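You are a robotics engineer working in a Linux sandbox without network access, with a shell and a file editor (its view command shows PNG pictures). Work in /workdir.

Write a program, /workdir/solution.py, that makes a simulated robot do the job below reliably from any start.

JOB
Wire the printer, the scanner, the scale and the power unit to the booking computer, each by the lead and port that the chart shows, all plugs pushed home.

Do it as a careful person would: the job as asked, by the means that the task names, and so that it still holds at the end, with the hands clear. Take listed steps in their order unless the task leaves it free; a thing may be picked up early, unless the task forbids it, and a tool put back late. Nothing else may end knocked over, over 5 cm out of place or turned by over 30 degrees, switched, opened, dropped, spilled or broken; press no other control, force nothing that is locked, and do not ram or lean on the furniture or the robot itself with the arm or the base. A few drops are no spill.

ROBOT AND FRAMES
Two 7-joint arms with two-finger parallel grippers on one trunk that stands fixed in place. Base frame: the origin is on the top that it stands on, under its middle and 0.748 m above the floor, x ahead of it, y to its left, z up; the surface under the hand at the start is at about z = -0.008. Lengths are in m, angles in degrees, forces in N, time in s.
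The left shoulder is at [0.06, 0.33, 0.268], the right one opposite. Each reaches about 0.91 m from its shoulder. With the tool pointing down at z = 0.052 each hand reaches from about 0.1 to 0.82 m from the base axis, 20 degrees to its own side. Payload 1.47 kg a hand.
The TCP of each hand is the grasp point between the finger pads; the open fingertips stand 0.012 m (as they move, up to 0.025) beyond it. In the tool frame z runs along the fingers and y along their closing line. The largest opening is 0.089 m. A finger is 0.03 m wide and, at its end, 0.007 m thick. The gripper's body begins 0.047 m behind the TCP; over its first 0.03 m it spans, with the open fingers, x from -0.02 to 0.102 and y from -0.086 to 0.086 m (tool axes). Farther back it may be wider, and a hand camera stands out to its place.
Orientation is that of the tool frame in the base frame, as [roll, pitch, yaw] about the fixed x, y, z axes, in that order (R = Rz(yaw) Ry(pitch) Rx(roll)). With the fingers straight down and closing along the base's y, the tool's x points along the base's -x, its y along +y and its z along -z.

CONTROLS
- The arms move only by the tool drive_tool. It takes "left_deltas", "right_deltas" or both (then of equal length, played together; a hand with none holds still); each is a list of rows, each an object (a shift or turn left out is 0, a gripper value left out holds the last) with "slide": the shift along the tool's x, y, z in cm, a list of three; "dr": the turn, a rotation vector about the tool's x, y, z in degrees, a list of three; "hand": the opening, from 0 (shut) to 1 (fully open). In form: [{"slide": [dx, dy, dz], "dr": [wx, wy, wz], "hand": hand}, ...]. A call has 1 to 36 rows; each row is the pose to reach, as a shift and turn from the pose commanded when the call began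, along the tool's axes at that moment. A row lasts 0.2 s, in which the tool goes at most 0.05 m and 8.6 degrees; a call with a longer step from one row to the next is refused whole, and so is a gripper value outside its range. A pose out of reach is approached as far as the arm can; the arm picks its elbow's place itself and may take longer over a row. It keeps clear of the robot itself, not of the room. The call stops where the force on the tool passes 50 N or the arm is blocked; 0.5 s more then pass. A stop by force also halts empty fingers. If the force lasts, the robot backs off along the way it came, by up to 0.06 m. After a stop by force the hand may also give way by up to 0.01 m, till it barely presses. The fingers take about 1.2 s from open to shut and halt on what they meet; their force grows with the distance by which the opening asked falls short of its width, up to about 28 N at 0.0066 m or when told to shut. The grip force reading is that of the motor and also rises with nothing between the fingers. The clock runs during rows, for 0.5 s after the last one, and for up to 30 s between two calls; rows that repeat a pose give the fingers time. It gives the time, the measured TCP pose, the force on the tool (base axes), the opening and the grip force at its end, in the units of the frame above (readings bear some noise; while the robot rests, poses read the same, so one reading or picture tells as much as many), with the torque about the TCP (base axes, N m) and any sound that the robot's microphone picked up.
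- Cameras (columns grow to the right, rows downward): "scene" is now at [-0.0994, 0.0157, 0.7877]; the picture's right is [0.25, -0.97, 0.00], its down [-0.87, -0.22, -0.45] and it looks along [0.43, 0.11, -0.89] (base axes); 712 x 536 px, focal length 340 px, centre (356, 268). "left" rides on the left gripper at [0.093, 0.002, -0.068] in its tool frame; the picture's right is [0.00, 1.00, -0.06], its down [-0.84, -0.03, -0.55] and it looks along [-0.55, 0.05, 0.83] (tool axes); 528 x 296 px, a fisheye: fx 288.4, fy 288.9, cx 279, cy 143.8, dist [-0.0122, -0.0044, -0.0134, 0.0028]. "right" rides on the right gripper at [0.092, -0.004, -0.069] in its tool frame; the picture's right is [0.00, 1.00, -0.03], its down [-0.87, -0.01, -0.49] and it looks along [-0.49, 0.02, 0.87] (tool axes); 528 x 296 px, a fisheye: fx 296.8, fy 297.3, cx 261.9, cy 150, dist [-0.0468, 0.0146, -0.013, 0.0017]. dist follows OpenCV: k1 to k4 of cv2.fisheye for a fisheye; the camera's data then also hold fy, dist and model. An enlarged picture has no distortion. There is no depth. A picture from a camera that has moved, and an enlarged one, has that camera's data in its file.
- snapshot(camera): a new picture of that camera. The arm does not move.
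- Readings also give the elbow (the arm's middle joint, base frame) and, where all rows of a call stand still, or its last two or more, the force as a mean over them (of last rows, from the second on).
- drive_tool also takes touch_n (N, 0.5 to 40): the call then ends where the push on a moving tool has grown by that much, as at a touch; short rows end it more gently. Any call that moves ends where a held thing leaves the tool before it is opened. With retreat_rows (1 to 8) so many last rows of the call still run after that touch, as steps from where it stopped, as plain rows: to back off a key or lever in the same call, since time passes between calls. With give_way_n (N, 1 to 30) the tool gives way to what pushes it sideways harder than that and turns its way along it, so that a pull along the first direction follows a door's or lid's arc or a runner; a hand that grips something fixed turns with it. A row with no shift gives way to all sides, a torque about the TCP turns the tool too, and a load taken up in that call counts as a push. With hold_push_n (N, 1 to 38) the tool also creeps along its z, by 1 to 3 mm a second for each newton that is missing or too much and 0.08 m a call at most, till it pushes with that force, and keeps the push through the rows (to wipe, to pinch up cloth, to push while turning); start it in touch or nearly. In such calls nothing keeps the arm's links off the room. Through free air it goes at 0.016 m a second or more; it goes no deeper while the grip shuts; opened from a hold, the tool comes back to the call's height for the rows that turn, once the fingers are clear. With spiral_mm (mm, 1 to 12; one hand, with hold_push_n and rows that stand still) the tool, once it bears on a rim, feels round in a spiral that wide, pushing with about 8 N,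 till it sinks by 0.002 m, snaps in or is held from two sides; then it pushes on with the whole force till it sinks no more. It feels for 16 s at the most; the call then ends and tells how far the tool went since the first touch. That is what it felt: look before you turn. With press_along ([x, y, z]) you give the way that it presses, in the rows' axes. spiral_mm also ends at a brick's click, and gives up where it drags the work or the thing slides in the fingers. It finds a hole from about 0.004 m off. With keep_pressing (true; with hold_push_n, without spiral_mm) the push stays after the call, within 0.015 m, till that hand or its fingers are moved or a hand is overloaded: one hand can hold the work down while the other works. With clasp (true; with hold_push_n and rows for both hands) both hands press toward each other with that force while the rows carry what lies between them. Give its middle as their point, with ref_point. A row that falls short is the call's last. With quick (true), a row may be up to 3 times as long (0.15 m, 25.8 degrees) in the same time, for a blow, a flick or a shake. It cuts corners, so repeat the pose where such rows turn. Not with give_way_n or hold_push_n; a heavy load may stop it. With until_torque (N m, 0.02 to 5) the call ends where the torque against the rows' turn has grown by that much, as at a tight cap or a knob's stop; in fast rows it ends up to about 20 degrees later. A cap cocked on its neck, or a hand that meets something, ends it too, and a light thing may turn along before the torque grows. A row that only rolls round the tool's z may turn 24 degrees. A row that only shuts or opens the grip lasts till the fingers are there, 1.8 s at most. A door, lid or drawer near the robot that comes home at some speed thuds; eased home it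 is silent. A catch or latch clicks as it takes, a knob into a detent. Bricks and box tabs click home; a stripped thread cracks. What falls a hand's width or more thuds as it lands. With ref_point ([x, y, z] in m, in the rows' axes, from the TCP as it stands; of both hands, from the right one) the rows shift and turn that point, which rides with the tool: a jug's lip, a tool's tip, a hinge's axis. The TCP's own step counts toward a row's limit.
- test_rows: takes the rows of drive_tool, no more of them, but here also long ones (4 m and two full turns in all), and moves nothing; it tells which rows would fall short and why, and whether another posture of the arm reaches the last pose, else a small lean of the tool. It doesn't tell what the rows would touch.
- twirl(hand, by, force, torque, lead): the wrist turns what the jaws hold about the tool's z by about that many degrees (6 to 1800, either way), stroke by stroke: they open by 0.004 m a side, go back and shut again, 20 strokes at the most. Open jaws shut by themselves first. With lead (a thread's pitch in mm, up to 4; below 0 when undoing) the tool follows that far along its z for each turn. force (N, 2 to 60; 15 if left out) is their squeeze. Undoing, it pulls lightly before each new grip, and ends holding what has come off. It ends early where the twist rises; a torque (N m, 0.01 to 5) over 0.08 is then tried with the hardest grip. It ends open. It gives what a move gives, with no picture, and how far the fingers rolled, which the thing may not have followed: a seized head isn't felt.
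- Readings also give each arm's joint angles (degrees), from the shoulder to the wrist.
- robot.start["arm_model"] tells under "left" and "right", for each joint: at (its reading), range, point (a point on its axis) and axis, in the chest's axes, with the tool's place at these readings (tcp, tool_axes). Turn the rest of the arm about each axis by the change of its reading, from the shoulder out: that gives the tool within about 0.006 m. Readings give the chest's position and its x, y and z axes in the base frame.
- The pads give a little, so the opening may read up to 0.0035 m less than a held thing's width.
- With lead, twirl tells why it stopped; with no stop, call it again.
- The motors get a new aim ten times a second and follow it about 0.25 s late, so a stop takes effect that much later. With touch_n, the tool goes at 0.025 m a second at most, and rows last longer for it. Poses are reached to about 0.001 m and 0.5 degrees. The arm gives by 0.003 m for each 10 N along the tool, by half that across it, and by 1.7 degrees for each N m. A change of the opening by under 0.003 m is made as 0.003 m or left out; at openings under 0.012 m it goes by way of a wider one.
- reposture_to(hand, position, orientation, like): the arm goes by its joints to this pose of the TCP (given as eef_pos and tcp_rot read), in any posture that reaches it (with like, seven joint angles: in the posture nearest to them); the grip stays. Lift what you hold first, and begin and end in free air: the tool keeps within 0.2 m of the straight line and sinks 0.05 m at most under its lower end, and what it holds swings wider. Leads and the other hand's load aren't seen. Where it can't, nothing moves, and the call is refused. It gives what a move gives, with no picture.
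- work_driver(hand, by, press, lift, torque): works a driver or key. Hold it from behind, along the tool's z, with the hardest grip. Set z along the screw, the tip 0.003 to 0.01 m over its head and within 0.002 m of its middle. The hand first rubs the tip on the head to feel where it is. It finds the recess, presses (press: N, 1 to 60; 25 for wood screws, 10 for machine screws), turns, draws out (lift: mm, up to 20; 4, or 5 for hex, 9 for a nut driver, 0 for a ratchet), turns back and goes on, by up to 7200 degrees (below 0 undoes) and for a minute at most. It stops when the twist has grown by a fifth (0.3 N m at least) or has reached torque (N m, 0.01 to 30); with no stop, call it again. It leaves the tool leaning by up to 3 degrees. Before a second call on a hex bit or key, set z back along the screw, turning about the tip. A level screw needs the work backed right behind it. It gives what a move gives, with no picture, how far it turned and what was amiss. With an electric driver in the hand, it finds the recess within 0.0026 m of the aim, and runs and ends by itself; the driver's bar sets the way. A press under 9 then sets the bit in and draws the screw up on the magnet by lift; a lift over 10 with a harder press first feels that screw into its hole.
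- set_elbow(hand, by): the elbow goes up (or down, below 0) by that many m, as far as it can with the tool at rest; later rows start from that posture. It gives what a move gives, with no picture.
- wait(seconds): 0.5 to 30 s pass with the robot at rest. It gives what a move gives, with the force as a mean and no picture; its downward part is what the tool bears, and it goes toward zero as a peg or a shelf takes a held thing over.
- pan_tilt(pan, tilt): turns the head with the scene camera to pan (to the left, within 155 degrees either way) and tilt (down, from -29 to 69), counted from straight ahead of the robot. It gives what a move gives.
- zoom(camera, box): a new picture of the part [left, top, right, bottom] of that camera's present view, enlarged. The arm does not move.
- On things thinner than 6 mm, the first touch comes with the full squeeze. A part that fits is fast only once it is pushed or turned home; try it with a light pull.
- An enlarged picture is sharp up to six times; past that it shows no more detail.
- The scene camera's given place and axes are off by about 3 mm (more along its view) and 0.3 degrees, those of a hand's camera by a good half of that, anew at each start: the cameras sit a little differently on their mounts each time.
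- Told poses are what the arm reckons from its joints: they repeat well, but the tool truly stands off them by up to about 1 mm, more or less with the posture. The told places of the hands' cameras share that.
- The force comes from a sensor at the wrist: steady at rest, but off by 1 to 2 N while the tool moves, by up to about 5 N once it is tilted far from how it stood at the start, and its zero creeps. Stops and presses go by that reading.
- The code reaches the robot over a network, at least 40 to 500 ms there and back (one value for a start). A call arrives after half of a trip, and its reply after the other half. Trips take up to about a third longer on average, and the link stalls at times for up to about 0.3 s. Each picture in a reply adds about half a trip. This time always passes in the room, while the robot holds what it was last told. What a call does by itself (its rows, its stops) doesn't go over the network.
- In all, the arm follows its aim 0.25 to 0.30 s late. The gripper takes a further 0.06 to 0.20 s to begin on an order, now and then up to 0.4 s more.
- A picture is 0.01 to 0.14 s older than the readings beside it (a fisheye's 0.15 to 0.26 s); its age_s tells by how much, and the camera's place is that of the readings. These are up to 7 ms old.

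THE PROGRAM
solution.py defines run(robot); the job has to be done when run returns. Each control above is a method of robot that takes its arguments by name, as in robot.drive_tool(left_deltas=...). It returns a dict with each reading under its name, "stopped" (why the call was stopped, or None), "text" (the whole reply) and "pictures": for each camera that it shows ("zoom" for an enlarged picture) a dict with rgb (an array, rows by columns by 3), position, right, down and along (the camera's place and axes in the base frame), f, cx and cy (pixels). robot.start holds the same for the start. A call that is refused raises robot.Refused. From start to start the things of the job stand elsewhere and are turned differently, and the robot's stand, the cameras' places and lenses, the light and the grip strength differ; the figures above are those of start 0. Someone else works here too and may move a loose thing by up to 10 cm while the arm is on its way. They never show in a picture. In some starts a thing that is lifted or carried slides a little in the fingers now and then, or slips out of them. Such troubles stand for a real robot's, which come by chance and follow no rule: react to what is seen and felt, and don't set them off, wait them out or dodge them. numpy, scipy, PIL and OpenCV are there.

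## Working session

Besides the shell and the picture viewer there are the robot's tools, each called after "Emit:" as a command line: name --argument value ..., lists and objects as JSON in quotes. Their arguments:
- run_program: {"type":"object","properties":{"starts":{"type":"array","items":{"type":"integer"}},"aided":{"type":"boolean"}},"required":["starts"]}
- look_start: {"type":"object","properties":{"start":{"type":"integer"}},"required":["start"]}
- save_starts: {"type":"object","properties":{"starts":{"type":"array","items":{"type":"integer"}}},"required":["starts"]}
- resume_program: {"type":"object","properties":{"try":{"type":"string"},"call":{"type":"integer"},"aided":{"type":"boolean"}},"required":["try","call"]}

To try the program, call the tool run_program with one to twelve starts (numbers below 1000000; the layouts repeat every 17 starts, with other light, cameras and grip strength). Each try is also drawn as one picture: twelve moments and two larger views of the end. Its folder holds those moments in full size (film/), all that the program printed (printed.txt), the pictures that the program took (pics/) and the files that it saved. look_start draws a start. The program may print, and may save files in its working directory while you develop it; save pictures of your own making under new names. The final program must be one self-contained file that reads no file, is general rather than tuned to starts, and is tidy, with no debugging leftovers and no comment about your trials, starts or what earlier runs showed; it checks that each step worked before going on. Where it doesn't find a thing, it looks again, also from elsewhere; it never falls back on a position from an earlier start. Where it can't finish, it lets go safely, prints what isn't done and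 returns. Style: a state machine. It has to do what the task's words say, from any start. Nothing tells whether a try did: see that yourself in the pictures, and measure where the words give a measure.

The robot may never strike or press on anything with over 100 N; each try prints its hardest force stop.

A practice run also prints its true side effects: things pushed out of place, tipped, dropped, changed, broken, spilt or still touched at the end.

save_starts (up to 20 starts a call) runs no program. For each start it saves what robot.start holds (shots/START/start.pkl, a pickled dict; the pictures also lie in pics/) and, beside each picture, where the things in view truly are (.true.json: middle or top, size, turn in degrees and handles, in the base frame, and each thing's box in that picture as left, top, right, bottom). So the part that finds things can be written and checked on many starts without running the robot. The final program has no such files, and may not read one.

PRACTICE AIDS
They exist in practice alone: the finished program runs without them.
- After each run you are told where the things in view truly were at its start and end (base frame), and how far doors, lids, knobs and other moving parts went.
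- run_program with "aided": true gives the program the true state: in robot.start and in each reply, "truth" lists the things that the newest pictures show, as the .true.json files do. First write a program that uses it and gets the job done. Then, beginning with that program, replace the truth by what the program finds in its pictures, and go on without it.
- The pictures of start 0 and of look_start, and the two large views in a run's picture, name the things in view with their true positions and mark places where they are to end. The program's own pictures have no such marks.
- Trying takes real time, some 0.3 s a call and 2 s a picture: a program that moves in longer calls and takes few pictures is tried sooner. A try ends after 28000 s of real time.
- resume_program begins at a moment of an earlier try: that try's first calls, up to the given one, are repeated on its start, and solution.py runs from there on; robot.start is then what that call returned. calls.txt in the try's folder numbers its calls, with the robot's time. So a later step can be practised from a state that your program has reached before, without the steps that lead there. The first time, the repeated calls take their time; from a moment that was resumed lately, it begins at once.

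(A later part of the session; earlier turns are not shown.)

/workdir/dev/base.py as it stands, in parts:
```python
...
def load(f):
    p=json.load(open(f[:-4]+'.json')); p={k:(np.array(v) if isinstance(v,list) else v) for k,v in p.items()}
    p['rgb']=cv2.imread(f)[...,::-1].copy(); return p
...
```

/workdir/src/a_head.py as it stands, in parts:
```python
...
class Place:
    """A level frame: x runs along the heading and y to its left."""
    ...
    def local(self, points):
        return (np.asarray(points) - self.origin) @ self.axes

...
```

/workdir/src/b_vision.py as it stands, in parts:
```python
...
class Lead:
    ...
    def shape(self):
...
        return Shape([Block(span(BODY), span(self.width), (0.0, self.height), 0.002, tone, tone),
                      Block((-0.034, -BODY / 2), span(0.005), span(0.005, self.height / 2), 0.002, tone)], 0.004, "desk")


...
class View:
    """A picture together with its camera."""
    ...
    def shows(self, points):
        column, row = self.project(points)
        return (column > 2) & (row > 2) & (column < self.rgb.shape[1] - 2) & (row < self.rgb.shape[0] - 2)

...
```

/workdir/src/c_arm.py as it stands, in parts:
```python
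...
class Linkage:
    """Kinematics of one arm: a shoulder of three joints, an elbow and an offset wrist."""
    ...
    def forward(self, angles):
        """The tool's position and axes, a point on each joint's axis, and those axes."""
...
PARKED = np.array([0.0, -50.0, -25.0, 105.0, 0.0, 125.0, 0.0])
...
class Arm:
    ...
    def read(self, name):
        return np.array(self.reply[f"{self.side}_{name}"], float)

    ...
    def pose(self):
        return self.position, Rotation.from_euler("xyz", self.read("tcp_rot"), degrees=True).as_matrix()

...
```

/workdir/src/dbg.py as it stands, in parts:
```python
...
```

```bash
        if port.partner.done:
            return next((place for score, place in found if score > 0.12), None)
        if len(sure) > 1:
            return max(sure[:2], key=lambda place: port.side * self.row.local(place.at(0.1))[1])
        return next((place for score, place in found if score > 0.12 and port.side * wrap(place.heading - self.row.heading) > 0), None)

    def bare_spots(self, spots):
        """The spots, those with the most bare desk round them first."""
        room = cv2.distanceTransform(np.uint8(self.view.likeness("desk") > 0.5), cv2.DIST_L2, 3)
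        return spots[np.argsort(-self.view.sample(room, spots[None])[0])]

    def clutter(self, view, plug, lead):
        """How much of the desk where the fingers come down beside the plug is taken by other leads."""
        beside = np.arange(lead.width / 2 + 0.003, lead.opening / 2 + 0.009, 0.001)
        points = plug.world(level_grid(np.arange(-0.024, 0.012, 0.002), np.r_[beside, -beside], 0.004))[None]
        leads = np.max([view.sample(view.likeness(colour), points) for colour in LEADS], axis=0)
        return float(np.mean(np.minimum(leads, 1 - view.sample(view.likeness("desk"), points))))

    # ------------------------------------------------------------ planning

    def difficulty(self, port, plug, options):
        """The outer ends go first, which draws the leads apart; a lead should not be laid across one that has to leave."""
        cost = 1.5 * port.failures + 3.0 * (port.label is not None)
        if plug is None:
            return cost + 2.5
        outward = port.partner.side if port.label else port.side
        across = [outward * port.place.local(place.origin)[1] for other, place in options if place and other.label and other.side == outward]
        return cost + 10 * max(across + [0.0]) + 4 * self.clutter(self.view, plug, port.lead)

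    def far_from_slot(self, device):
        if device.name == "COMPUTER":
            return False
        x, y, _ = self.row.local(device.place.origin)
        slide, aside, turned = (0.1, 0.025, 20) if device.name == "SCALE" else (0.03, 0.015, 9)
        return not -slide < x < 0.03 or abs(y - self.slot(device)) > aside or abs(device.place.heading - self.row.heading) > turned

    def slot(self, device):
        if device.name == "POWER UNIT":
            return min(SLOTS[device.name], self.row.local(self.devices["SCALE"].place.origin)[1] - 0.135)
        return SLOTS[device.name]

    def way_to_slot(self, device):
        """Places for a device: up, clear of the rail for turning, square, along the rail, up to it and down."""
        (x, y, _), turned = self.row.local(device.place.origin), device.place.heading - self.row.heading
        behind = x > DEPTH / 2
        lift = 0.018 + RAIL_HEIGHT * behind
        swing = np.hypot(*device.shape.blocks[0].half[:2]) - DEPTH / 2 + 0.005
        free = x if behind else min(x, -swing * min(abs(turned) / 25, 1), -0.005)
        slot = self.slot(device)
        steps = [(x, y, 0, turned), (x, y, lift, turned), (free, y, lift, turned), (free, y, lift, 0),
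                 (free, slot, lift, 0), (-0.005 - 0.005 * behind, slot, lift, 0), (-0.005, slot, 0, 0)]
        return [self.row.moved(*step) for step in steps]

    def turn_to_port(self):
        """The plug's heading against the port's, counted the way round that puts no loop into the lead."""
        side = 90 * self.task.side
        return side + wrap(self.plug.heading - self.task.place.heading - side)

    def way_to(self, goal):
        """Poses for the hand that take the plug to a place, over the other leads and clear of the devices."""
        port = self.task.place
        start, end = port.local(self.plug.origin), port.local(goal.origin)
        first, last = self.turn_to_port(), goal.heading - port.heading
        high = 0.016
        ends = [np.array([min(x, -0.1), y, high, heading]) for (x, y, _), heading in ((start, first), (end, last))]
        steps = [(*start, first), (*start[:2], high, first), *np.linspace(*ends, 2 + int(abs(first - last) / 90)), (*end[:2], high, last), (*end, last)]
        return [hold_on_plug(port.moved(*step)) for step in steps]

    def way_to_port(self):
        lead = self.task.lead
        return self.way_to(self.task.place.moved(-BODY / 2 - lead.tip - 0.014, 0, -0.012 - lead.height / 2))

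    def clearance(self, pose, gap, but=None):
        """The least distance between the hand and the devices."""
        points = pose[0] + hand_outline(gap) @ pose[1].T
        return min(block.distance(device.place.local(points)).min() for device in self.devices.values() if device is not but
                   for block in device.shape.blocks)

    def has_room(self, plug):
        return self.clearance(hold_on_plug(plug), self.task.lead.opening) > 0.004

    def begin(self, routes, arms=None):
        """Brings the arm that follows one of the routes most easily over its start. Tells which route it is."""
        options = {}
        for (index, route), arm in itertools.product(enumerate(routes), arms or self.arms):
            route = [(np.array([*route[0][0][:2], TRAVEL_HEIGHT]), route[0][1])] + route
            for angles in arm.linkage.postures(*route[0]):
                kind = (index, arm.side, angles[5] > 0, angles[6] > 0)
                strain = arm.linkage.route_strain(angles, route)
                if strain < options.get(kind, (np.inf,))[0]:
                    options[kind] = (strain, index, arm, angles)
        for strain, index, arm, angles in sorted(options.values(), key=lambda option: option[0])[:6]:
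            if arm is not self.arm:
                self.arm.park()
            self.arm = arm
            TRACE("begin", arm.side, index, round(strain, 2), angles.round())
            if arm.take_posture(angles) and arm.can_follow(routes[index]):
                return index
        raise StepFailed("neither arm gets there")

    # ------------------------------------------------------------ handling

    def press_front(self, front):
        """Pushes on a device's front with the fingertips till it gives no more. Gives the point where they are then."""
        arm, forward = self.arm, front.axes[:, 0]
        axes, corner = tool(front.heading, 10), np.array([-FINGER_HALF_WIDTH, 0.0, FINGERTIP])
        start = front.at(-0.018) - axes @ corner
        arm.move((*start[:2], min(arm.aim[0][2], 0.2)), axes, gap=0.0)
        arm.move(start + 0.03 * UP)
        arm.move(start, touch_n=8, rest=2)
        free = arm.force
        if arm.drive(start + 0.06 * forward, touch_n=5):
            raise StepFailed("the device's front is not there")
        for _ in range(60):
            if (free - arm.force) @ forward > 23:
                point = arm.position + arm.pose[1] @ corner
                arm.move(arm.position - 0.018 * forward, axes)
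                arm.move(arm.aim[0] + 0.06 * UP)
                return point
            arm.drive(arm.aim[0] + 0.003 * forward, step=0.0015)
        raise StepFailed("the device does not come to bear on the rail")

    def pick_and_carry(self):
        """Takes the plug along the route, but for its last leg. Other leads beside it pass under the fingertips."""
        arm, lead = self.arm, self.task.lead
        clutter = self.clutter(self.close_view, self.plug, lead)
        higher = 0.0035 * (clutter > 0.03)
        self.route = [(position + higher * UP, axes) for position, axes in self.route]
        grasp, axes = self.route[0]
        arm.move((*grasp[:2], arm.aim[0][2]), axes, gap=lead.opening)
        arm.move(grasp + 0.06 * UP)
        arm.move(grasp + 0.02 * UP, touch_n=8)
        arm.settle(grasp + 0.02 * UP, axes)
        arm.drive(arm.aim[0] - 0.02 * UP, step=0.003, touch_n=4)
        self.grip_height = arm.position[2] - self.desk
        TRACE("clutter", round(clutter, 2), "tips", round((self.grip_height - FINGERTIP) * 1000, 1), arm.force)
        if self.grip_height - FINGERTIP > lead.height - 0.0045:
            raise StepFailed("the fingers do not get down beside the plug")
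        arm.grip(0.0)
        self.check_grip()
        self.way_back = self.route[:1]
        SAVE("held", self.cameras.close_up(arm, self.plug.at(0.012, 0, 0.006), 130), arm.pose, lead.colour, self.grip_height)
        for pose in self.route[1:-1]:
            arm.move(*pose, step=0.012, turn_step=6.0)
            self.way_back.append(pose)
        self.check_grip()

    def check_grip(self):
        TRACE("gap", self.arm.gap, self.arm.force)
        if not -0.0037 < self.arm.gap - self.task.lead.width < 0.001:
            raise StepFailed("the plug is not squarely in the fingers")

    def press_in(self, mouth):
        """Pushes the plug from where its tip is at the front, giving way to the sides. Tells whether it went home."""
        arm, axes, depth = self.arm, tool(mouth.heading), self.task.lead.tip
        arm.settle(mouth.at(-0.002), axes, step=0.005)
        self.free_force = arm.force
        log = []
        for _ in range(45):
            force, advance = (arm.force - self.free_force) @ mouth.axes, mouth.local(arm.position)[0]
            log.append(f"{advance * 1000:.1f}:{-force[0]:.0f}")
            if "snap" in arm.reply["text"] or "click" in arm.reply["text"] or -force[0] > 40:
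                TRACE("push", " ".join(log), (mouth.local(arm.position) * 1000).round(1))
                if advance > depth - 0.002:
                    return True
                break
            if -force[0] > 10 and advance < 0.002:
                TRACE("blocked", " ".join(log))
                break
            straighten = rotation_matrix(0.7 * rotation_vector(axes @ arm.pose[1].T))
            arm.move(arm.aim[0] + mouth.axes @ (0.0015, 0.0003 * force[1], 0.0002 * force[2]), straighten @ arm.aim[1], rest=2)
        arm.move(mouth.at(-0.002, *mouth.local(arm.position)[1:]), axes, step=0.003)
        return False

    def put_down(self, opening):
        """Takes what is held along the way back, lets go of it on the desk and lifts the hand off."""
        arm = self.arm
        (position, axes), *between = self.way_back
        self.way_back = []
        if between and isinstance(self.task, Port):
            arm.drive(arm.aim[0] + 0.018 * arm.aim[1][:, 0], step=0.005)
        for pose in reversed(between):
            if arm.gap < 0.003:
                return
            arm.drive(*pose, step=0.012, turn_step=6.0)
        arm.drive(position - 0.001 * UP, axes, step=0.003)
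        arm.grip(opening)
        arm.move(arm.aim[0] + 0.04 * UP, step=0.01)


def run(robot):
    Job(robot).run()
E
python - <<'E'
s=open('/workdir/src/b_vision.py').read()
s=s.replace('''    def hides(self, points, eye):''','''    def distance(self, points):
        return np.linalg.norm(np.maximum(np.abs(self.own(points)) - self.half, 0), axis=1)

    def hides(self, points, eye):''')
s=s.replace('''

@dataclass
class Block:''','''OFF_WHITE = np.array([0.985, 1.0, 0.965])


@dataclass
class Block:''')
s=s.replace('''    def shape(self, tone=None):
        tone = tone or self.colour
''','''    @property
    def opening(self):
        return self.width + 0.009

    def shape(self):
        tone = self.colour
''')
s=s.replace('''        per_mm = 0.001 * self.picture["f"] * -self.axes[2, 2] / self.eye[2]
        square = np.ones((int(15 * per_mm) * 2 + 1,) * 2, np.uint8)
        contrast = cv2.GaussianBlur(np.abs(light - cv2.GaussianBlur(light, (0, 0), 2 * per_mm)), (0, 0), 2.5 * per_mm)
''','''        contrast = cv2.GaussianBlur(np.abs(light - cv2.GaussianBlur(light, (0, 0), 0.002 * self.scale)), (0, 0), 0.0025 * self.scale)
''').replace('HAT, square)','HAT, self.square(0.03))').replace('np.ones((int(10 * per_mm) * 2 + 1,) * 2, np.uint8)','self.square(0.02)')
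s=s.replace('''        self.desk_colour, self.balance = None''','''        self.scale = picture["f"] * abs(self.axes[2, 2]) / self.eye[2]
        self.desk_colour, self.balance = None''')
s=s.replace('''    @cached_property
    def features''','''    def square(self, size):
        """A square of pixels that covers about that size on the desk."""
        return np.ones((int(size * self.scale / 2) * 2 + 1,) * 2, np.uint8)

    @cached_property
    def features''')
s=s.replace('''

def mosaic(''','''
    def best(self, shape, spots, headings, least_score):
        found = self.find(shape, spots, headings)
        return found[0][1] if found and found[0][0] > least_score else None


def mosaic(''')
s=s.replace('''    return np.array([(x, y, z) for x in xs for y in ys])''','''    return np.stack(np.meshgrid(xs, ys, [z], indexing="ij"), axis=-1).reshape(-1, 3)''')
s=s.replace('''    TRACE("words", fits[rows, columns].round(2), np.sort(fits, axis=1)[:, -2].round(2))''','''    TRACE("words", fits[rows, columns].round(2))''')
open('/workdir/src/b_vision.py','w').write(s)

s=open('/workdir/src/c_arm.py').read()
s=s.replace('''125.0, 0.0])
''','''125.0, 0.0])


def hand_outline(gap):
    """Points on the outside of the fingers, the gripper's body and the camera, in the tool's frame."""
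    points = []
    for above_tips in np.arange(0.0, 0.18, 0.006):
        side = gap / 2 + np.interp(above_tips, (0.0, 0.044, 0.058, 0.072, 0.1), (0.007, 0.018, 0.032, 0.038, 0.044))
        front = np.interp(above_tips, (0.05, 0.072, 0.1, 0.12), (FINGER_HALF_WIDTH, 0.02, 0.02, 0.04))
        points.append(level_grid((-front, front), np.linspace(-side, side, 7), FINGERTIP - above_tips))
        if above_tips > 0.07:
            points.append(level_grid(np.linspace(0.03, 0.115, 6), (-0.025, 0.025), FINGERTIP - above_tips))
    return np.vstack(points)


def hold_on_plug(plug):
    """The pose of a hand that holds the plug from above, with the front of its body clear of the fingers."""
    return plug.at(-0.0055, 0.0, FINGERTIP + 0.0015), tool(plug.heading)
''')
s=s.replace('''        self.aim = self.pose
        self.parked = False

    def read''','''        self.aim = self.first_pose = self.pose
        self.parked = None

    def read''')
s=s.replace('step=0.03, rest=1,','step=0.03, turn_step=7.5, rest=1,').replace('goal, step, 7.5)','goal, step, turn_step)').replace('self.parked = False','self.parked = None')
s=s.replace('''    def grip(self, gap):''','''    def touch(self, shift):
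        """Feels along the shift, first briskly and then slowly. Gives the position where it met something."""
        direction, goal = shift / np.linalg.norm(shift), self.aim[0] + shift
        if not self.drive(goal, step=0.003, touch_n=4):
            self.move(self.position - 0.002 * direction, rest=2)
            if not self.drive(self.aim[0] + 0.005 * direction, step=0.0004, touch_n=3):
                return self.position
        raise StepFailed("the hand felt nothing where something should be")

    def grip(self, gap):''')
s=s.replace('''    def park(self):
        if not self.parked:
            self.parked = self.take_posture(PARKED)''','''    def park(self, swing=0.0):
        """Folds the arm up out of the head's view, swung about its base by so many degrees."""
        if self.parked != swing and self.take_posture(PARKED + swing * np.eye(7)[0]):
            self.parked = swing''')
s=s.replace('''        TRACE("posture", self.side, angles.round(), self.read("joint angles").round(), self.reply["stopped"], self.reply["time_s"])
''','''        TRACE("posture", self.side, angles.round(), self.read("joint angles").round(), self.reply["stopped"]) if self.reply["stopped"] or np.abs(angles - self.read("joint angles")).max() > 12 else None
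''')
open('/workdir/src/c_arm.py','w').write(s)
s=open('/workdir/src/e_job.py').read()
s=s.replace('''

@dataclass(eq=False)
class Device:''','''# For each new try at seeing the desk: the swing of the parked arms and the head's extra pan.
VIEWPOINTS = ((0, 0), (-30, -5), (30, 5), (-15, 10), (15, -10))
# Shifts to the side and upward with which a plug is offered to its port.
PROBES = 0.0014 * np.array([(0, 0), (0, 1), (0, -1), (1, 0), (-1, 0), (0, 2), (0, -2), (1, 1), (-1, -1), (1, -1), (-1, 1)])


@dataclass(eq=False)
class Device:''')
open('/workdir/src/e_job.py','w').write(s)
E
cat > src/dbg.py <<'E'
import pickle, time
VERBOSE = False
LOGF = open('log.txt', 'w'); COUNT = [0]; JOB = [None]; LAST = {}
np.set_printoptions(suppress=True, legacy='1.25')
def TRACE(*a): LOGF.write('   ' + ' '.join(map(str, a)) + '\n'); LOGF.flush()
_print = print
def print(*a):
    TRACE('!!!', *a); j = JOB[0]; t = j.task
    _print(COUNT[0], (t.name if isinstance(t, Device) else t.lead.colour + '>' + t.device.name) if t else '', *[str(x)[:130] for x in a])
class Spy:
    def __init__(s, r): s.r = r; s.start = r.start; s.Refused = r.Refused
    def __getattr__(s, n):
        def f(**k):
            COUNT[0] += 1; out = getattr(s.r, n)(**k); LAST.update(out)
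            if 'heard' in out['text'] and 'snap' not in out['text']: TRACE('HEARD', [l for l in out['text'].split('\n') if 'heard' in l])
            return out
        return f
def STATE(job, state):
    JOB[0] = job; t = job.task
    LOGF.write(f"{COUNT[0]} t{LAST.get('time_s', 0):.0f} {state.__name__} {(t.name if isinstance(t, Device) else t.lead.colour + '>' + t.device.name) if t and state.__name__ != 'choose' else ''}\n")
def ABORT(job): return job.setbacks > 14
def SAVE(name, view, *extra):
    pickle.dump((view.picture, view.desk_colour, view.balance, extra, LAST.get('truth')), open(f'{COUNT[0]:04d}_{name}.pkl', 'wb'))
def TRUTH(job):
    c = [t for t in LAST.get('truth') or [] if t['name'] == job.task.lead.colour.lower() + ' plug']
    if not c: return ''
    t = min(c, key=lambda t: np.linalg.norm(job.plug.origin - t['centre']))
    return 'truth', (job.plug.local(t['centre']) * 1000).round(1), round(wrap(t['yaw'] + 90 - job.plug.heading), 1), t.get('tilt')
def DEBUG(arm, goal):
    r = arm.reply
    ex = [l for l in r['text'].split('\n') if not l.startswith(('left_','right_','chest','head','time','left joints','right joints')) and l != r['stopped'] and 'snap' not in l]
    if VERBOSE or ex or (r['stopped'] and 'touch' not in r['stopped']):
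        TRACE(' ', COUNT[0], arm.side[0], np.round(goal[0]*1000,1).tolist(), 'e', np.round((arm.position-goal[0])*1000,1).tolist(), 'F', arm.force.tolist(), arm.gap, (r['stopped'] or '')[:100], ex or '')


E
cat > dev/build.py <<'E'
import sys,re
parts=[open(f'/workdir/src/{n}.py').read() for n in('a_head','b_vision','c_arm','d_cameras','e_job')]
parts=[p.strip('\n')+'\n\n\n' for p in parts]
if 'final' in sys.argv:
    s=''.join(parts).rstrip('\n')+'\n'
    s='\n'.join(l for l in s.split('\n') if not re.search(r'\b(TRACE|DEBUG|SAVE|STATE|ABORT)\(|^\s+log( = |\.append)',l))
else:
    s=''.join(parts[:1]+[open('/workdir/src/dbg.py').read()]+parts[1:]).replace('Job(robot).run()','Job(Spy(robot)).run()')
compile(s,'s','exec'); open('/workdir/solution.py','w').write(s); print(len(s.split('\n')),'lines')
E
python dev/build.py; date
```

```text
1405 lines
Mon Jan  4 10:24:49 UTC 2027
```

Emit:
run_program --starts '[22]' --aided true

```text
start 22: the program ran to its end; ended at 1409 s after 862 calls; force stops 0; side effects: none; picture: runs/015_start22/film.png
truly, at the start (base frame, m): white lead middle [0.232, 0.114, -0.003]; white plug middle [0.22, 0.311, -0.001], turned 47.0 degrees; white plug middle [0.16, -0.095, -0.001], turned 178.0 degrees; orange lead middle [0.282, 0.012, -0.003]; orange plug middle [0.319, 0.214, -0.001], turned -26.0 degrees; orange plug middle [0.218, -0.169, -0.001], turned 119.0 degrees; yellow lead middle [0.335, -0.189, -0.003]; yellow plug middle [0.381, 0.006, 0.001], turned -16.0 degrees; yellow plug middle [0.226, -0.338, 0.001], turned 111.0 degrees; black lead middle [0.275, -0.232, -0.003]; black plug middle [0.263, 0.014, 0.0], turned -6.0 degrees; black plug middle [0.299, -0.477, 0.0], turned -172.0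 degrees; desk scale middle [0.442, -0.269, 0.029], turned -90.0 degrees; desk scanner middle [0.425, 0.169, 0.077], turned -88.0 degrees; booking computer middle [0.465, -0.05, 0.026], turned -94.0 degrees; power unit middle [0.391, -0.428, 0.029], turned -91.0 degrees
truly, at the end (base frame, m): white lead middle [0.261, 0.156, 0.003]; white plug middle [0.419, 0.286, 0.029], turned -94.0 degrees; white plug middle [0.179, -0.054, -0.001], turned 166.0 degrees; orange lead middle [0.293, 0.018, 0.003]; orange plug middle [0.409, 0.151, 0.029], turned -93.0 degrees; orange plug middle [0.226, -0.175, -0.001], turned 141.0 degrees; yellow lead middle [0.308, -0.129, 0.004]; yellow plug middle [0.378, 0.045, 0.001], turned -38.0 degrees; yellow plug middle [0.383, -0.265, 0.029], turned -94.0 degrees; black lead middle [0.264, -0.229, 0.003]; black plug middle [0.262, 0.011, 0.0], turned -4.0 degrees; black plug middle [0.371, -0.403, 0.03], turned -94.0 degrees
68 COMPUTER find_ports: the writing could not be read
113 COMPUTER find_ports: the writing could not be read
158 COMPUTER find_ports: the writing could not be read
203 COMPUTER find_ports: the writing could not be read
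248 COMPUTER find_ports: the writing could not be read
293 COMPUTER find_ports: the writing could not be read
338 COMPUTER find_ports: the writing could not be read
383 COMPUTER find_ports: the writing could not be read
662 WHITE>PRINTER shift_plug: neither arm gets there
771 WHITE>PRINTER shift_plug: neither arm gets there
862  Not done: the WHITE lead at the COMPUTER, the ORANGE lead at the COMPUTER, the YELLOW lead at the COMPUTER, the BLACK lead at the
```

```bash
cd /workdir; awk '/^[0-9]/{p=($1<70||$1>380)} p' runs/015_start22/log.txt | cut -c1-200
```

```text
0 t0 survey 
   words [0.81 0.85 0.79 0.77]
   words [0.94 0.83 0.82 0.83]
   words [0.81 0.93 0.92 0.81]
7 t7 feel_desk 
   begin left 0 1.33 [  23.  -51.   23.  147.   18.   82. -144.]
   calibrate left 0.78 [-0.  -1.5  2. ]
     12 l [200.0, 120.0, -5.0] e [-0.2, 0.0, 23.0] F [-0.6, -0.1, 0.8] 0.0 stopped in row 14 (left hand): the force on the tool changed by as much as was asked; the commanded  
     14 l [199.8, 120.0, 15.0] e [0.0, -0.1, 3.0] F [0.0, -0.2, 0.4] 0.0 stopped in row 6 (left hand): the force on the tool changed by as much as was asked; the commanded p 
   begin right 0 0.17 [  34.   -1.   39.  111.    1.   70. -108.]
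   calibrate right 0.8 [-0.   2.8  0.1]
     21 r [200.0, 120.0, -5.0] e [1.1, -0.7, 23.0] F [0.1, -1.0, 1.6] 0.0 stopped in row 14 (right hand): the force on the tool changed by as much as was asked; the commanded 
     23 r [201.1, 119.3, 15.0] e [-0.3, 0.0, 3.1] F [-0.2, 0.0, 0.7] 0.0 stopped in row 7 (right hand): the force on the tool changed by as much as was asked; the commanded  
   desk [-0.007  -0.0069]
23 t52 choose 
29 t58 seat_device COMPUTER
   begin left 0 0.0 [  46.   10.   -1.   98.    0.   72. -138.]
   look COMPUTER [-3.   4.7] -0.1
     37 l [436.7, 24.1, 42.1] e [-40.2, 1.9, -0.6] F [-0.6, 0.0, -0.1] 0.0 stopped in row 2 (left hand): the force on the tool changed by as much as was asked; the commanded p 
     48 l [427.0, -113.6, 42.1] e [-40.2, 2.9, 0.2] F [-1.2, 0.0, -0.2] 0.0 stopped in row 2 (left hand): the force on the tool changed by as much as was asked; the commanded p 
     59 l [436.7, 24.1, 42.1] e [-40.0, 3.2, 0.3] F [-1.5, 0.2, 0.5] 0.0 stopped in row 2 (left hand): the force on the tool changed by as much as was asked; the commanded p 
   seated COMPUTER [0. 0. 0.] -4.0
65 t122 find_ports COMPUTER
   words [0.52 0.53 0.71 0.51 0.55]
   !!! find_ports: the writing could not be read
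68 t124 recover COMPUTER
69 t127 choose 
383 t616 recover COMPUTER
384 t619 choose 
390 t625 seat_device SCALE
   begin right 0 0.9 [  58.  -34.  -40.  133.  -22.   75. -150.]
   look SCALE [-3.1  5.9] 0.8
     398 r [410.4, -268.4, 42.1] e [-42.1, -0.2, -0.2] F [-0.7, 0.1, -0.1] 0.0 stopped in row 2 (right hand): the force on the tool changed by as much as was asked; the commanded  
   seated SCALE [  -4.1 -221.8    0. ] -3.98
405 t654 find_ports SCALE
   port 0.97 [ 0.  -3.6 -1.6]
407 t655 choose 
413 t661 lift_device SCANNER
   begin left 0 0.0 [ 28.  -9.  -5. 120.  -1.  69.  24.]
   look SCANNER [-0.3  3.2] 1.8
431 t694 seat_device SCANNER
   begin left 0 0.02 [  38.  -12.  -11.  122.   -2.   69. -156.]
   look SCANNER [-1.2  1.6] -0.6
     440 l [441.0, 149.1, 42.1] e [-38.7, 3.3, -0.2] F [-0.8, 0.0, -0.1] 0.0 stopped in row 1 (left hand): the force on the tool changed by as much as was asked; the commanded p 
   seated SCANNER [ -0.4 194.1   0. ] -3.98
447 t720 find_ports SCANNER
   port 0.75 [ 0.   0.8 -2.6]
449 t722 choose 
455 t728 lift_device PRINTER
   begin left 0 0.0 [  3. -17.  -0. 127.  -0.  70.  78.]
   look PRINTER [-1.5  2.2] -0.3
473 t763 seat_device PRINTER
   begin left 0 0.99 [  56.  -25.  -43.  127.  -17.   72. -162.]
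   look PRINTER [ 0.  -1.4] 0.1
     482 l [451.5, 282.8, 42.1] e [-41.7, 3.3, -0.1] F [-0.8, 0.0, 0.0] 0.0 stopped in row 2 (left hand): the force on the tool changed by as much as was asked; the commanded p 
   seated PRINTER [ -0.1 328.6   0. ] -3.98
489 t791 find_ports PRINTER
   port 0.93 [ 0.   0.4 -2.4]
491 t792 choose 
497 t799 lift_device POWER UNIT
   begin right 0 0.0 [-20. -25.   2. 134.   1.  71. -18.]
   look POWER UNIT [-1.7  5.7] -1.0
515 t831 seat_device POWER UNIT
   begin right 0 1.12 [-63. -36.  40. 134.  23.  76. 150.]
   look POWER UNIT [ 0.6 -0.1] -0.3
     524 r [404.2, -404.4, 42.1] e [-42.2, 3.0, -0.6] F [-0.2, -0.1, -0.1] 0.0 stopped in row 2 (right hand): the force on the tool changed by as much as was asked; the commanded  
   seated POWER UNIT [   0.3 -360.4    0. ] -3.98
532 t860 find_ports POWER UNIT
   port 0.88 [ 0.   0.6 -1.6]
534 t862 choose 
   options [('WP', 0.1), ('OS', 0.0), ('YS', 0.3), ('BP', 0.0)]
540 t868 approach_plug ORANGE>SCANNER
   begin left 0 0.3 [ 38. -39. -10. 143.  -6.  75. -84.]
   plug [2.7 2.2] 0.5 ('truth', array([-0.2,  0.1,  6. ]), 0.7, 90)
544 t881 fetch_plug ORANGE>SCANNER
   clutter 0.0 tips 2.0 [-0.8  0.2  0.1]
   gap 0.0179 [-0.7  0.2  0.2]
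   gap 0.0179 [-1.   0.2 -0.1]
558 t907 aim_plug ORANGE>SCANNER
     562 l [407.5, 150.9, 38.1] e [-11.5, 1.5, 0.3] F [-1.4, 0.1, -0.3] 0.0179 stopped in row 8 (left hand): the force on the tool changed by as much as was asked; the commanded p 
     564 l [399.0, 152.2, 38.4] e [-3.1, 0.4, -0.7] F [-1.7, 0.3, -0.3] 0.0179 stopped in row 11 (left hand): the force on the tool changed by as much as was asked; the commanded  
   stands out 4.1
   port 1.0 [ 0.  -0.6 -2.8]
568 t923 push_plug ORANGE>SCANNER
   push -2.0:-0 -0.6:0 0.7:3 0.9:3 1.3:6 2.1:7 2.6:9 2.8:11 3.2:14 3.2:14 4.4:17 4.6:18 5.4:19 5.5:22 5.4:25 5.5:26 5.7:30 9.3:22 [ 9.3  0.2 -0.6]
   in at 0.0 0.0
588 t951 release_plug ORANGE>SCANNER
   pull [ 2.6  0.1 -4. ] [ 9.2  0.2 -0.5]
594 t959 choose 
   options [('WP', 0.1), ('YS', 0.3), ('BP', 0.0)]
600 t966 approach_plug BLACK>POWER UNIT
   begin right 0 2.18 [ 49. -24. -61. 120. 158. -73.  78.]
   plug [-6.6  0.2] 2.1 ('truth', array([ 0. , -1.8,  7. ]), 1.3, 90)
604 t981 fetch_plug BLACK>POWER UNIT
   clutter 0.0 tips 1.4 [-0.4 -0.3 -0.3]
   gap 0.0133 [-0.7 -0.2 -0.2]
   gap 0.0133 [-0.9  0.   0. ]
618 t1009 aim_plug BLACK>POWER UNIT
     622 r [368.3, -401.9, 36.1] e [-11.0, 1.4, -0.1] F [-1.2, 0.1, -0.3] 0.0133 stopped in row 8 (right hand): the force on the tool changed by as much as was asked; the commanded  
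     624 r [360.3, -400.7, 36.0] e [-3.0, 0.2, 0.3] F [-0.9, 0.0, -0.4] 0.0127 stopped in row 11 (right hand): the force on the tool changed by as much as was asked; the commanded 
   stands out 4.0
   port 1.0 [ 0.  -0.2 -2.4]
628 t1025 push_plug BLACK>POWER UNIT
   push -1.9:-0 -0.8:0 0.4:0 1.7:3 2.0:4 2.5:6 3.1:6 4.0:9 4.4:10 4.8:12 5.5:14 7.4:13 8.6:12 [ 8.6 -0.9  0. ]
   in at 0.0 0.0
643 t1046 release_plug BLACK>POWER UNIT
   pull [ 2.8 -0.1 -0.9] [ 8.5 -0.9 -0.1]
649 t1055 choose 
   options [('WP', 0.1), ('YS', 0.2)]
655 t1063 approach_plug WHITE>PRINTER
   begin left 0 3.95 [ -68.  -51.   36.  142. -153.  -84.   90.]
   refused left [ -1. -50. -25. 105.   0. 125.  -1.] [ -68.  -51.   36.  142. -153.  -84.   90.] it found no way there; nothing moved
656 t1063 shift_plug WHITE>PRINTER
   begin left 2 2.84 [ -54.  -44.   32.  141. -158.  -80.  102.]
   left hand would fall short: row 1, 4 (row 1: the arm would meet the robot's body; short by 0.01 m and 0.0 degrees; another posture of the arm reaches the last pose)
   begin left 1 3.09 [ -61.  -48.   34.  142. -155.  -82.   96.]
   left hand would fall short: row 1 (row 1: the arm would meet the robot's body; short by 0.01 m and 0.0 degrees; another posture of the arm reaches the last pose)
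   begin left 0 3.95 [ -68.  -51.   36.  142. -153.  -84.   90.]
   refused left [ -61.  -48.   34.  142. -155.  -81.   96.] [ -68.  -51.   36.  142. -153.  -84.   90.] it found no way there; nothing moved
   begin left 2 4.62 [  89.  -53.  -36.  143.  152.  -85. -156.]
   refused left [ -61.  -48.   34.  142. -155.  -81.   96.] [  89.  -53.  -36.  143.  152.  -85. -156.] it found no way there; nothing moved
   !!! shift_plug: neither arm gets there
662 t1075 recover WHITE>PRINTER
663 t1078 choose 
   refused left [ -61.  -48.   34.  142. -155.  -81.   96.] [  0. -50. -25. 105.   0. 125.   0.] it found no way there; nothing moved
   options [('WP', 4.8), ('YS', 0.2)]
668 t1078 approach_plug YELLOW>SCALE
   refused left [ -61.  -48.   34.  142. -155.  -81.   96.] [  0. -50. -25. 105.   0. 125.   0.] it found no way there; nothing moved
   begin right 0 4.14 [ 43. -39. -25. 140. 164. -76. 168.]
   refused right [ -1. -50. -25. 105.   0. 125.  -1.] [ 43. -39. -25. 140. 164. -76. 168.] it found no way there; nothing moved
670 t1078 shift_plug YELLOW>SCALE
   begin right 2 2.43 [ -65.  -44.   31.  141. -159.  -79.   96.]
   plug [11.1 -2.9] 2.9 ('truth', array([ 1.6, -1.4,  8. ]), 0.6, 90)
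   clutter 0.0 tips 1.8 [-0.4 -0.2  0. ]
   gap 0.0172 [-0.4 -0.2  0.4]
   gap 0.0169 [-0.7 -0.2 -0.6]
690 t1124 choose 
   options [('WP', 2.4), ('YS', 1.2)]
697 t1138 approach_plug YELLOW>SCALE
   begin right 0 2.17 [ -7. -49.   5. 149.   3.  80. -48.]
   plug [-2.6 -4.3] 0.8 ('truth', array([ 1.8, -1.5,  8. ]), 0.7, 90)
701 t1147 fetch_plug YELLOW>SCALE
   clutter 0.0 tips 1.0 [-0.5  0.   0. ]
   gap 0.0169 [-0.3 -0.2  2. ]
   gap 0.0172 [-0.7 -0.2 -0.6]
716 t1176 aim_plug YELLOW>SCALE
     720 r [370.1, -266.8, 36.1] e [-13.4, 0.4, 0.7] F [-1.0, -0.3, -0.6] 0.0172 stopped in row 7 (right hand): the force on the tool changed by as much as was asked; the commanded  
     722 r [359.7, -266.6, 36.8] e [-2.8, 0.1, -0.6] F [-1.3, -0.2, -0.6] 0.0169 stopped in row 11 (right hand): the force on the tool changed by as much as was asked; the commanded 
   stands out 6.2
   port 1.0 [ 0.   0.2 -2.2]
726 t1192 push_plug YELLOW>SCALE
   push -1.7:-0 -0.6:-0 1.6:-0 1.9:2 3.3:2 4.2:5 4.7:7 6.6:4 6.9:8 7.0:10 7.7:10 8.0:13 8.4:15 8.5:16 11.4:13 13.0:12 13.0:14 13.9:19 14.0:20 14.3:21 14.3:25 14.4:26 14.5:28 18.1:23 [18.1  2.1  0.1]
   in at 0.0 0.0
752 t1228 release_plug YELLOW>SCALE
   pull [ 2.8 -1.3 -1.4] [18.3  2.1  0.2]
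758 t1237 choose 
   options [('WP', 2.4)]
764 t1243 approach_plug WHITE>PRINTER
   begin left 0 3.94 [ -68.  -51.   36.  142. -153.  -84.   90.]
   refused left [ -1. -50. -25. 105.   0. 125.  -0.] [ -68.  -51.   36.  142. -153.  -84.   90.] it found no way there; nothing moved
765 t1243 shift_plug WHITE>PRINTER
   begin left 2 2.92 [ -54.  -44.   32.  141. -158.  -80.  102.]
   left hand would fall short: row 1 (row 1: the arm would meet the robot's body; short by 0.01 m and 0.0 degrees; another posture of the arm reaches the last pose)
   begin left 1 3.09 [ -61.  -48.   34.  142. -155.  -82.   96.]
   left hand would fall short: row 1 (row 1: the arm would meet the robot's body; short by 0.008 m and 0.0 degrees; another posture of the arm reaches the last pose)
   begin left 0 3.94 [ -68.  -51.   36.  142. -153.  -84.   90.]
   refused left [ -61.  -48.   34.  142. -155.  -82.   96.] [ -68.  -51.   36.  142. -153.  -84.   90.] it found no way there; nothing moved
   begin left 2 4.62 [  89.  -53.  -36.  143.  152.  -85. -156.]
   refused left [ -61.  -48.   34.  142. -155.  -82.   96.] [  89.  -53.  -36.  143.  152.  -85. -156.] it found no way there; nothing moved
   !!! shift_plug: neither arm gets there
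771 t1254 recover WHITE>PRINTER
772 t1257 choose 
   options [('WP', 4.6)]
777 t1263 approach_plug WHITE>PRINTER
   begin left 0 3.88 [ -67.  -51.   36.  142. -153.  -84.   90.]
   refused left [ -1. -50. -25. 105.   0. 125.  -1.] [ -67.  -51.   36.  142. -153.  -84.   90.] it found no way there; nothing moved
778 t1263 shift_plug WHITE>PRINTER
   begin left 1 3.04 [ -61.  -48.   34.  142. -155.  -81.   96.]
   refused left [ -1. -50. -25. 105.   0. 125.  -1.] [ -61.  -48.   34.  142. -155.  -81.   96.] it found no way there; nothing moved
   begin left 2 3.04 [ -61.  -48.   34.  142. -155.  -81.   96.]
   refused left [ -1. -50. -25. 105.   0. 125.  -1.] [ -61.  -48.   34.  142. -155.  -81.   96.] it found no way there; nothing moved
   begin left 0 3.88 [ -67.  -51.   36.  142. -153.  -84.   90.]
   refused left [ -1. -50. -25. 105.   0. 125.  -1.] [ -67.  -51.   36.  142. -153.  -84.   90.] it found no way there; nothing moved
   begin left 2 4.67 [  89.  -53.  -36.  143.  151.  -85. -156.]
   plug [ 2.7 -2.6] 0.3 ('truth', array([-0.5,  0.4,  6. ]), 1.1, 90)
   clutter 0.0 tips 1.6 [-0.3  0.6  0. ]
   gap 0.0179 [-0.5  0.6 -0.1]
   gap 0.0179 [-0.6  0.4 -0.2]
801 t1309 choose 
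   options [('WP', 5.5)]
807 t1318 approach_plug WHITE>PRINTER
   begin left 0 1.32 [ 31. -45. -27. 143. -19.  79. -42.]
   plug [ 6.1 -1.5] 0.7 ('truth', array([-3.2,  0.1,  6. ]), 1.5, 90)
811 t1327 fetch_plug WHITE>PRINTER
   clutter 0.0 tips 1.5 [-0.4  0.5  0.1]
   gap 0.0179 [-0.3  0.5  0.1]
   gap 0.0179 [-0.4  0.6 -0.1]
826 t1357 aim_plug WHITE>PRINTER
     830 l [417.1, 286.4, 39.2] e [-9.4, 0.0, -1.7] F [-0.8, 0.4, -0.3] 0.0179 stopped in row 8 (left hand): the force on the tool changed by as much as was asked; the commanded p 
     832 l [410.7, 286.2, 37.5] e [-3.0, 0.5, 0.7] F [-1.4, 0.4, -0.3] 0.0179 stopped in row 11 (left hand): the force on the tool changed by as much as was asked; the commanded  
   stands out 1.9
   port 0.99 [ 0.  -0.6 -2.4]
836 t1372 push_plug WHITE>PRINTER
   push -2.0:-0 -0.7:-0 0.2:1 0.7:6 1.6:5 1.9:6 2.5:10 3.0:9 4.0:12 4.0:12 6.3:10 6.8:12 8.8:12 [8.8 0.5 0. ]
   in at 0.0 0.0
851 t1394 release_plug WHITE>PRINTER
   pull [ 3.1 -0.1 -2.1] [8.8 0.6 0. ]
856 t1401 choose 
862 t1407 finish 
   !!! Not done: the WHITE lead at the COMPUTER, the ORANGE lead at the COMPUTER, the YELLOW lead at the COMPUTER, the BLACK lead at the COMPUTER.
```

```bash
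cd /workdir; ls -l --time-style=full-iso runs/015_start22/*.pkl | awk '{print $7,$9}' | sed -n '1p;5p;12p;20p;30p'; cat >> dev/lib.py <<'E'
def sv(f):
    p,d,b,e,t=pickle.load(open(f,'rb')); v=View(p); v.desk_colour,v.balance=d,b; return v,e,t
E
cat > dev/sm.py <<'E'
import sys,pickle,cv2,numpy as np,os
out,cols,w=sys.argv[1],int(sys.argv[2]),int(sys.argv[3]); ims=[]
for f in sys.argv[4:]:
    im=np.uint8(pickle.load(open(f,'rb'))[0]['rgb'])[...,::-1] if f.endswith('pkl') else cv2.imread(f)
    im=cv2.resize(im,(w,im.shape[0]*w//im.shape[1]),interpolation=cv2.INTER_AREA).copy(); cv2.putText(im,f.split('start')[-1][:-4].replace('/pics','').replace('/film',''),(3,15),0,.5,(0,255,255),1); ims.append(im)
rows=[]
for i in range(0,len(ims),cols):
    r=ims[i:i+cols]; h=max(m.shape[0] for m in r); r=[np.pad(m,((0,h-m.shape[0]),(0,0),(0,0))) for m in r]; r+=[r[0]*0]*(cols-len(r)); rows.append(np.hstack(r))
cv2.imwrite(out,np.vstack(rows))
E
python dev/sm.py tmp/a.png 3 480 runs/015_start22/*calib.pkl runs/015_start22/*aim.pkl; grep -c . runs/015_start22/calls.txt; ls runs/015_start22/pics/*.png | wc -l; du -sh runs/015_start22; df -h /workdir | tail -1
```

```text
10:25:39.820735338 runs/015_start22/0011_calib.pkl
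10:28:17.650760993 runs/015_start22/0124_device.pkl
10:35:47.001108216 runs/015_start22/0417_device.pkl
10:40:11.352281650 runs/015_start22/0568_aim.pkl
10:47:59.724652038 runs/015_start22/0794_held.pkl
849
145
81M	runs/015_start22
/dev/vda        252G  2.0G   80G   3% /
```

View /workdir/tmp/a.png

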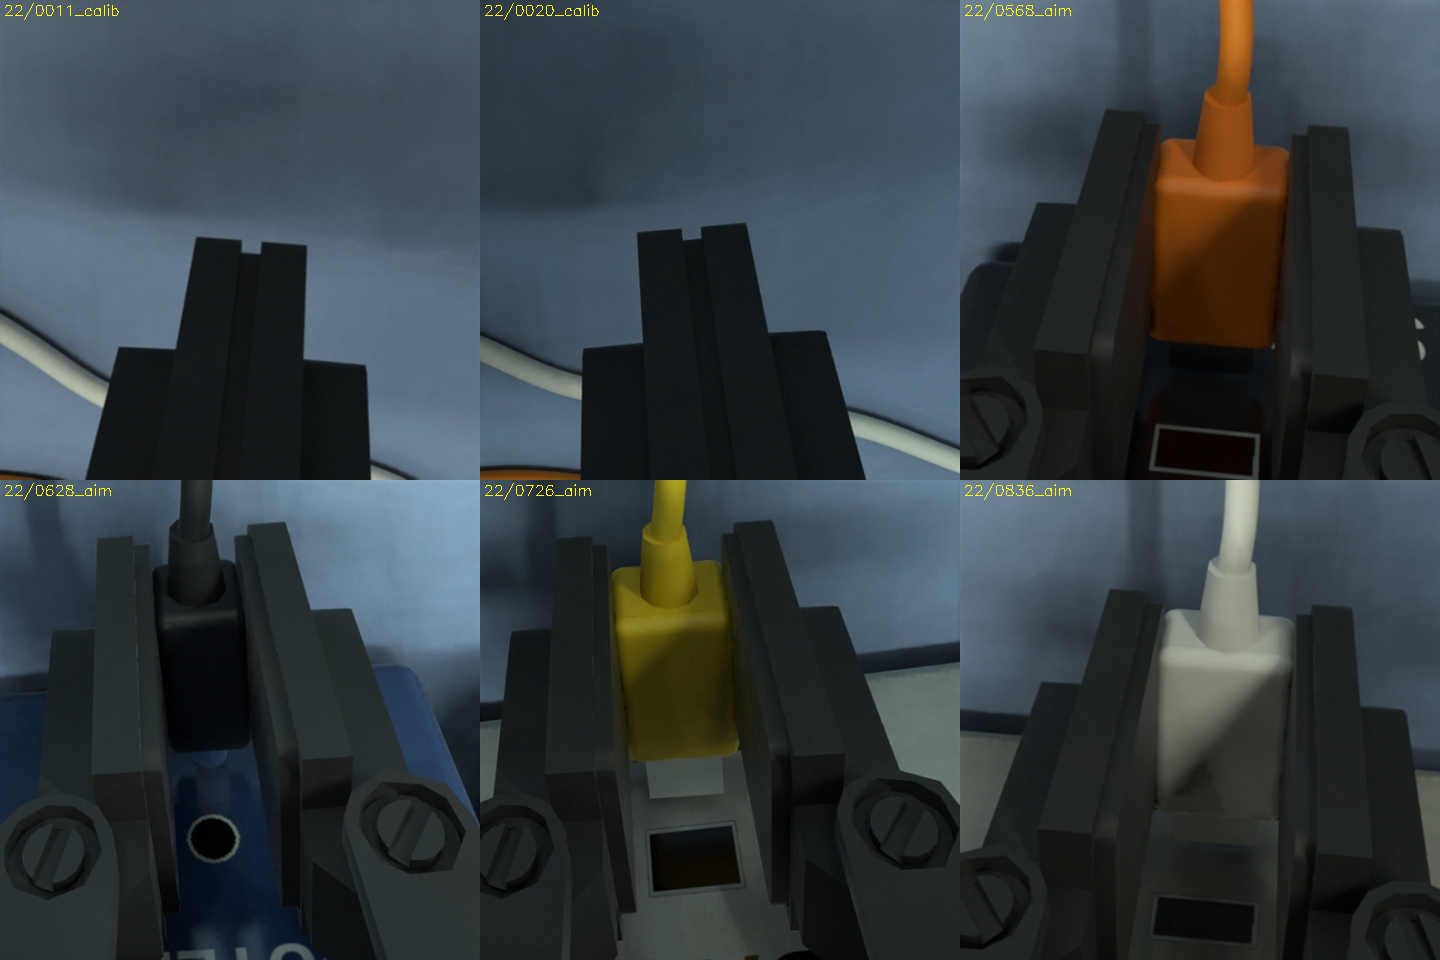

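```bash
cd /workdir; ls -l --time-style=full-iso runs/012_start*/view.pkl runs/012_start*/chart.pkl | awk '{print substr($7,1,8),$9}' | tr '\n' ' '; echo; cat > tmp/t11.py <<'E'
exec(open('dev/lib.py').read())
o=[]
for f in sorted(glob.glob('shots/*/start.pkl')):
    s=pickle.load(open(f,'rb'))
    for h in('left','right'):
        v=View(s['pictures'][h]); p=np.array(s[h+'_eef_pos']); R=Rotation.from_euler('xyz',s[h+'_tcp_rot'],degrees=True).as_matrix()
        z=np.arange(-.02,.05,.001); P=p+np.c_[0*z-.031,0*z,.02-z]@R.T
        o.append(int(z[v.shows(P)].max()*1000))
print(sorted(o))
for f in sorted(glob.glob('runs/015_start22/*aim.pkl')):
    v,(pose,o,h,c,touch,gh,tr),_=sv(f); pl=Place(o,h); t=min([t for t in tr if 'plug' in t['name']],key=lambda t:np.linalg.norm(o-t['centre']))
    print(c,'tcp',(pl.local(pose[0])*1e3).round(1),'plug',(pl.local(t['centre'])*1e3).round(1),round(gh*1e3,1),t.get('foot_top_z'),t.get('size'))
E
python tmp/t11.py
```

```text
09:43:56 runs/012_start17/chart.pkl 09:43:53 runs/012_start17/view.pkl 09:43:57 runs/012_start18/chart.pkl 09:43:54 runs/012_start18/view.pkl 09:43:46 runs/012_start19/chart.pkl 09:43:42 runs/012_start19/view.pkl 09:43:46 runs/012_start20/chart.pkl 09:43:42 runs/012_start20/view.pkl 09:43:46 runs/012_start21/chart.pkl 09:43:42 runs/012_start21/view.pkl 09:43:56 runs/012_start22/chart.pkl 09:43:53 runs/012_start22/view.pkl 09:43:57 runs/012_start23/chart.pkl 09:43:53 runs/012_start23/view.pkl 09:43:44 runs/012_start24/chart.pkl 09:43:41 runs/012_start24/view.pkl 09:44:06 runs/012_start25/chart.pkl 09:44:03 runs/012_start25/view.pkl 
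[1, 4, 5, 6, 6, 6, 6, 7, 9, 10, 10, 11, 11, 13, 14, 14, 14, 15, 15, 15, 16, 16, 17, 17, 18, 18, 20, 20, 20, 21, 21, 21, 22, 23, 23, 24, 24, 24, 25, 25, 25, 25, 25, 25, 27, 27, 27, 28, 28, 28, 29, 29, 29, 30, 30, 30, 30, 30, 31, 31, 31, 32, 32, 33, 34, 34, 34, 35, 36, 38]
ORANGE tcp [-30.    0.    8.6] plug [-25.9  -0.4 -13. ] 27.0 [0.009, 0.023] [0.018, 0.011, 0.047]
BLACK tcp [-29.6   0.1   7. ] plug [-25.2  -0.  -12. ] 26.4 [0.01, 0.023] [0.013, 0.013, 0.048]
YELLOW tcp [-35.3  -0.8   6.9] plug [-27.1  -0.6 -13. ] 26.0 [0.008, 0.024] [0.017, 0.014, 0.051]
WHITE tcp [-28.    0.6   8.8] plug [-25.6   0.7 -12. ] 26.6 [0.011, 0.023] [0.018, 0.011, 0.047]
```

```bash
cd /workdir; cat > tmp/t12.py <<'E'
exec(open('dev/lib.py').read()); exec(open('src/c_arm.py').read())
s=pickle.load(open('shots/0/start.pkl','rb')); k=Linkage(s['arm_model']['right'],np.array(s['chest position'])); print(k.limits.tolist(),k.signs)
for base in (PARKED[:4],[0,-50,0,105],[10,-50,0,115]):
  for j5 in(160,-160):
    a=PARKED; b=np.r_[base,j5,-85,0]; P=[]
    for t in np.linspace(0,1,21):
        p,R,pts,_=k.forward(a+(b-a)*t); P.append(p+hand_outline(.089)@R.T)
    Q=np.array(P); tcp=Q[:,:14].mean(1); d=tcp[-1]-tcp[0]; d/=np.linalg.norm(d); dev=np.linalg.norm(np.cross(tcp-tcp[0],d),axis=1).max()
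    print(base,j5,Q.reshape(-1,3).min(0).round(2),Q.reshape(-1,3).max(0).round(2),Q[0].min(0).round(2),tcp[0].round(2),tcp[-1].round(2),dev.round(2))
E
python tmp/t12.py; grep -h "force on the tool changed" runs/015_start22/log.txt | head -1; sed -n '398,404p' runs/015_start22/calls.txt | cut -c1-200
```

```text
[[-175.0, 175.0], [-116.0, 118.0], [-175.0, 175.0], [-3.0, 181.0], [-175.0, 175.0], [-95.0, 178.0], [-175.0, 175.0]] [1. 1. 1. 1. 1. 1. 1.]
[  0. -50. -25. 105.] 160 [-0.02 -0.77  0.45] [ 0.37 -0.35  0.92] [ 0.1  -0.58  0.45] [ 0.17 -0.43  0.47] [ 0.17 -0.54  0.46] 0.43
[  0. -50. -25. 105.] -160 [ 0.02 -0.74  0.45] [ 0.36 -0.28  0.93] [ 0.1  -0.58  0.45] [ 0.17 -0.43  0.47] [ 0.22 -0.36  0.52] 0.43
[0, -50, 0, 105] 160 [ 0.01 -0.64  0.45] [ 0.38 -0.28  0.95] [ 0.1  -0.58  0.45] [ 0.17 -0.43  0.47] [ 0.21 -0.42  0.51] 0.24
[0, -50, 0, 105] -160 [ 0.01 -0.68  0.45] [ 0.37 -0.13  0.96] [ 0.1  -0.58  0.45] [ 0.17 -0.43  0.47] [ 0.21 -0.24  0.51] 0.46
[10, -50, 0, 115] 160 [ 0.03 -0.61  0.43] [ 0.4  -0.26  0.91] [ 0.1  -0.58  0.45] [ 0.17 -0.43  0.47] [ 0.22 -0.4   0.45] 0.44
[10, -50, 0, 115] -160 [ 0.01 -0.67  0.43] [ 0.4  -0.1   0.91] [ 0.1  -0.58  0.45] [ 0.17 -0.43  0.47] [ 0.19 -0.21  0.45] 0.45
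     12 l [200.0, 120.0, -5.0] e [-0.2, 0.0, 23.0] F [-0.6, -0.1, 0.8] 0.0 stopped in row 14 (left hand): the force on the tool changed by as much as was asked; the commanded  
398 643.0 s drive_tool
399 644.5 s drive_tool
400 646.1 s drive_tool
401 647.8 s drive_tool
402 649.3 s drive_tool
403 650.9 s drive_tool
404 652.0 s drive_tool
```

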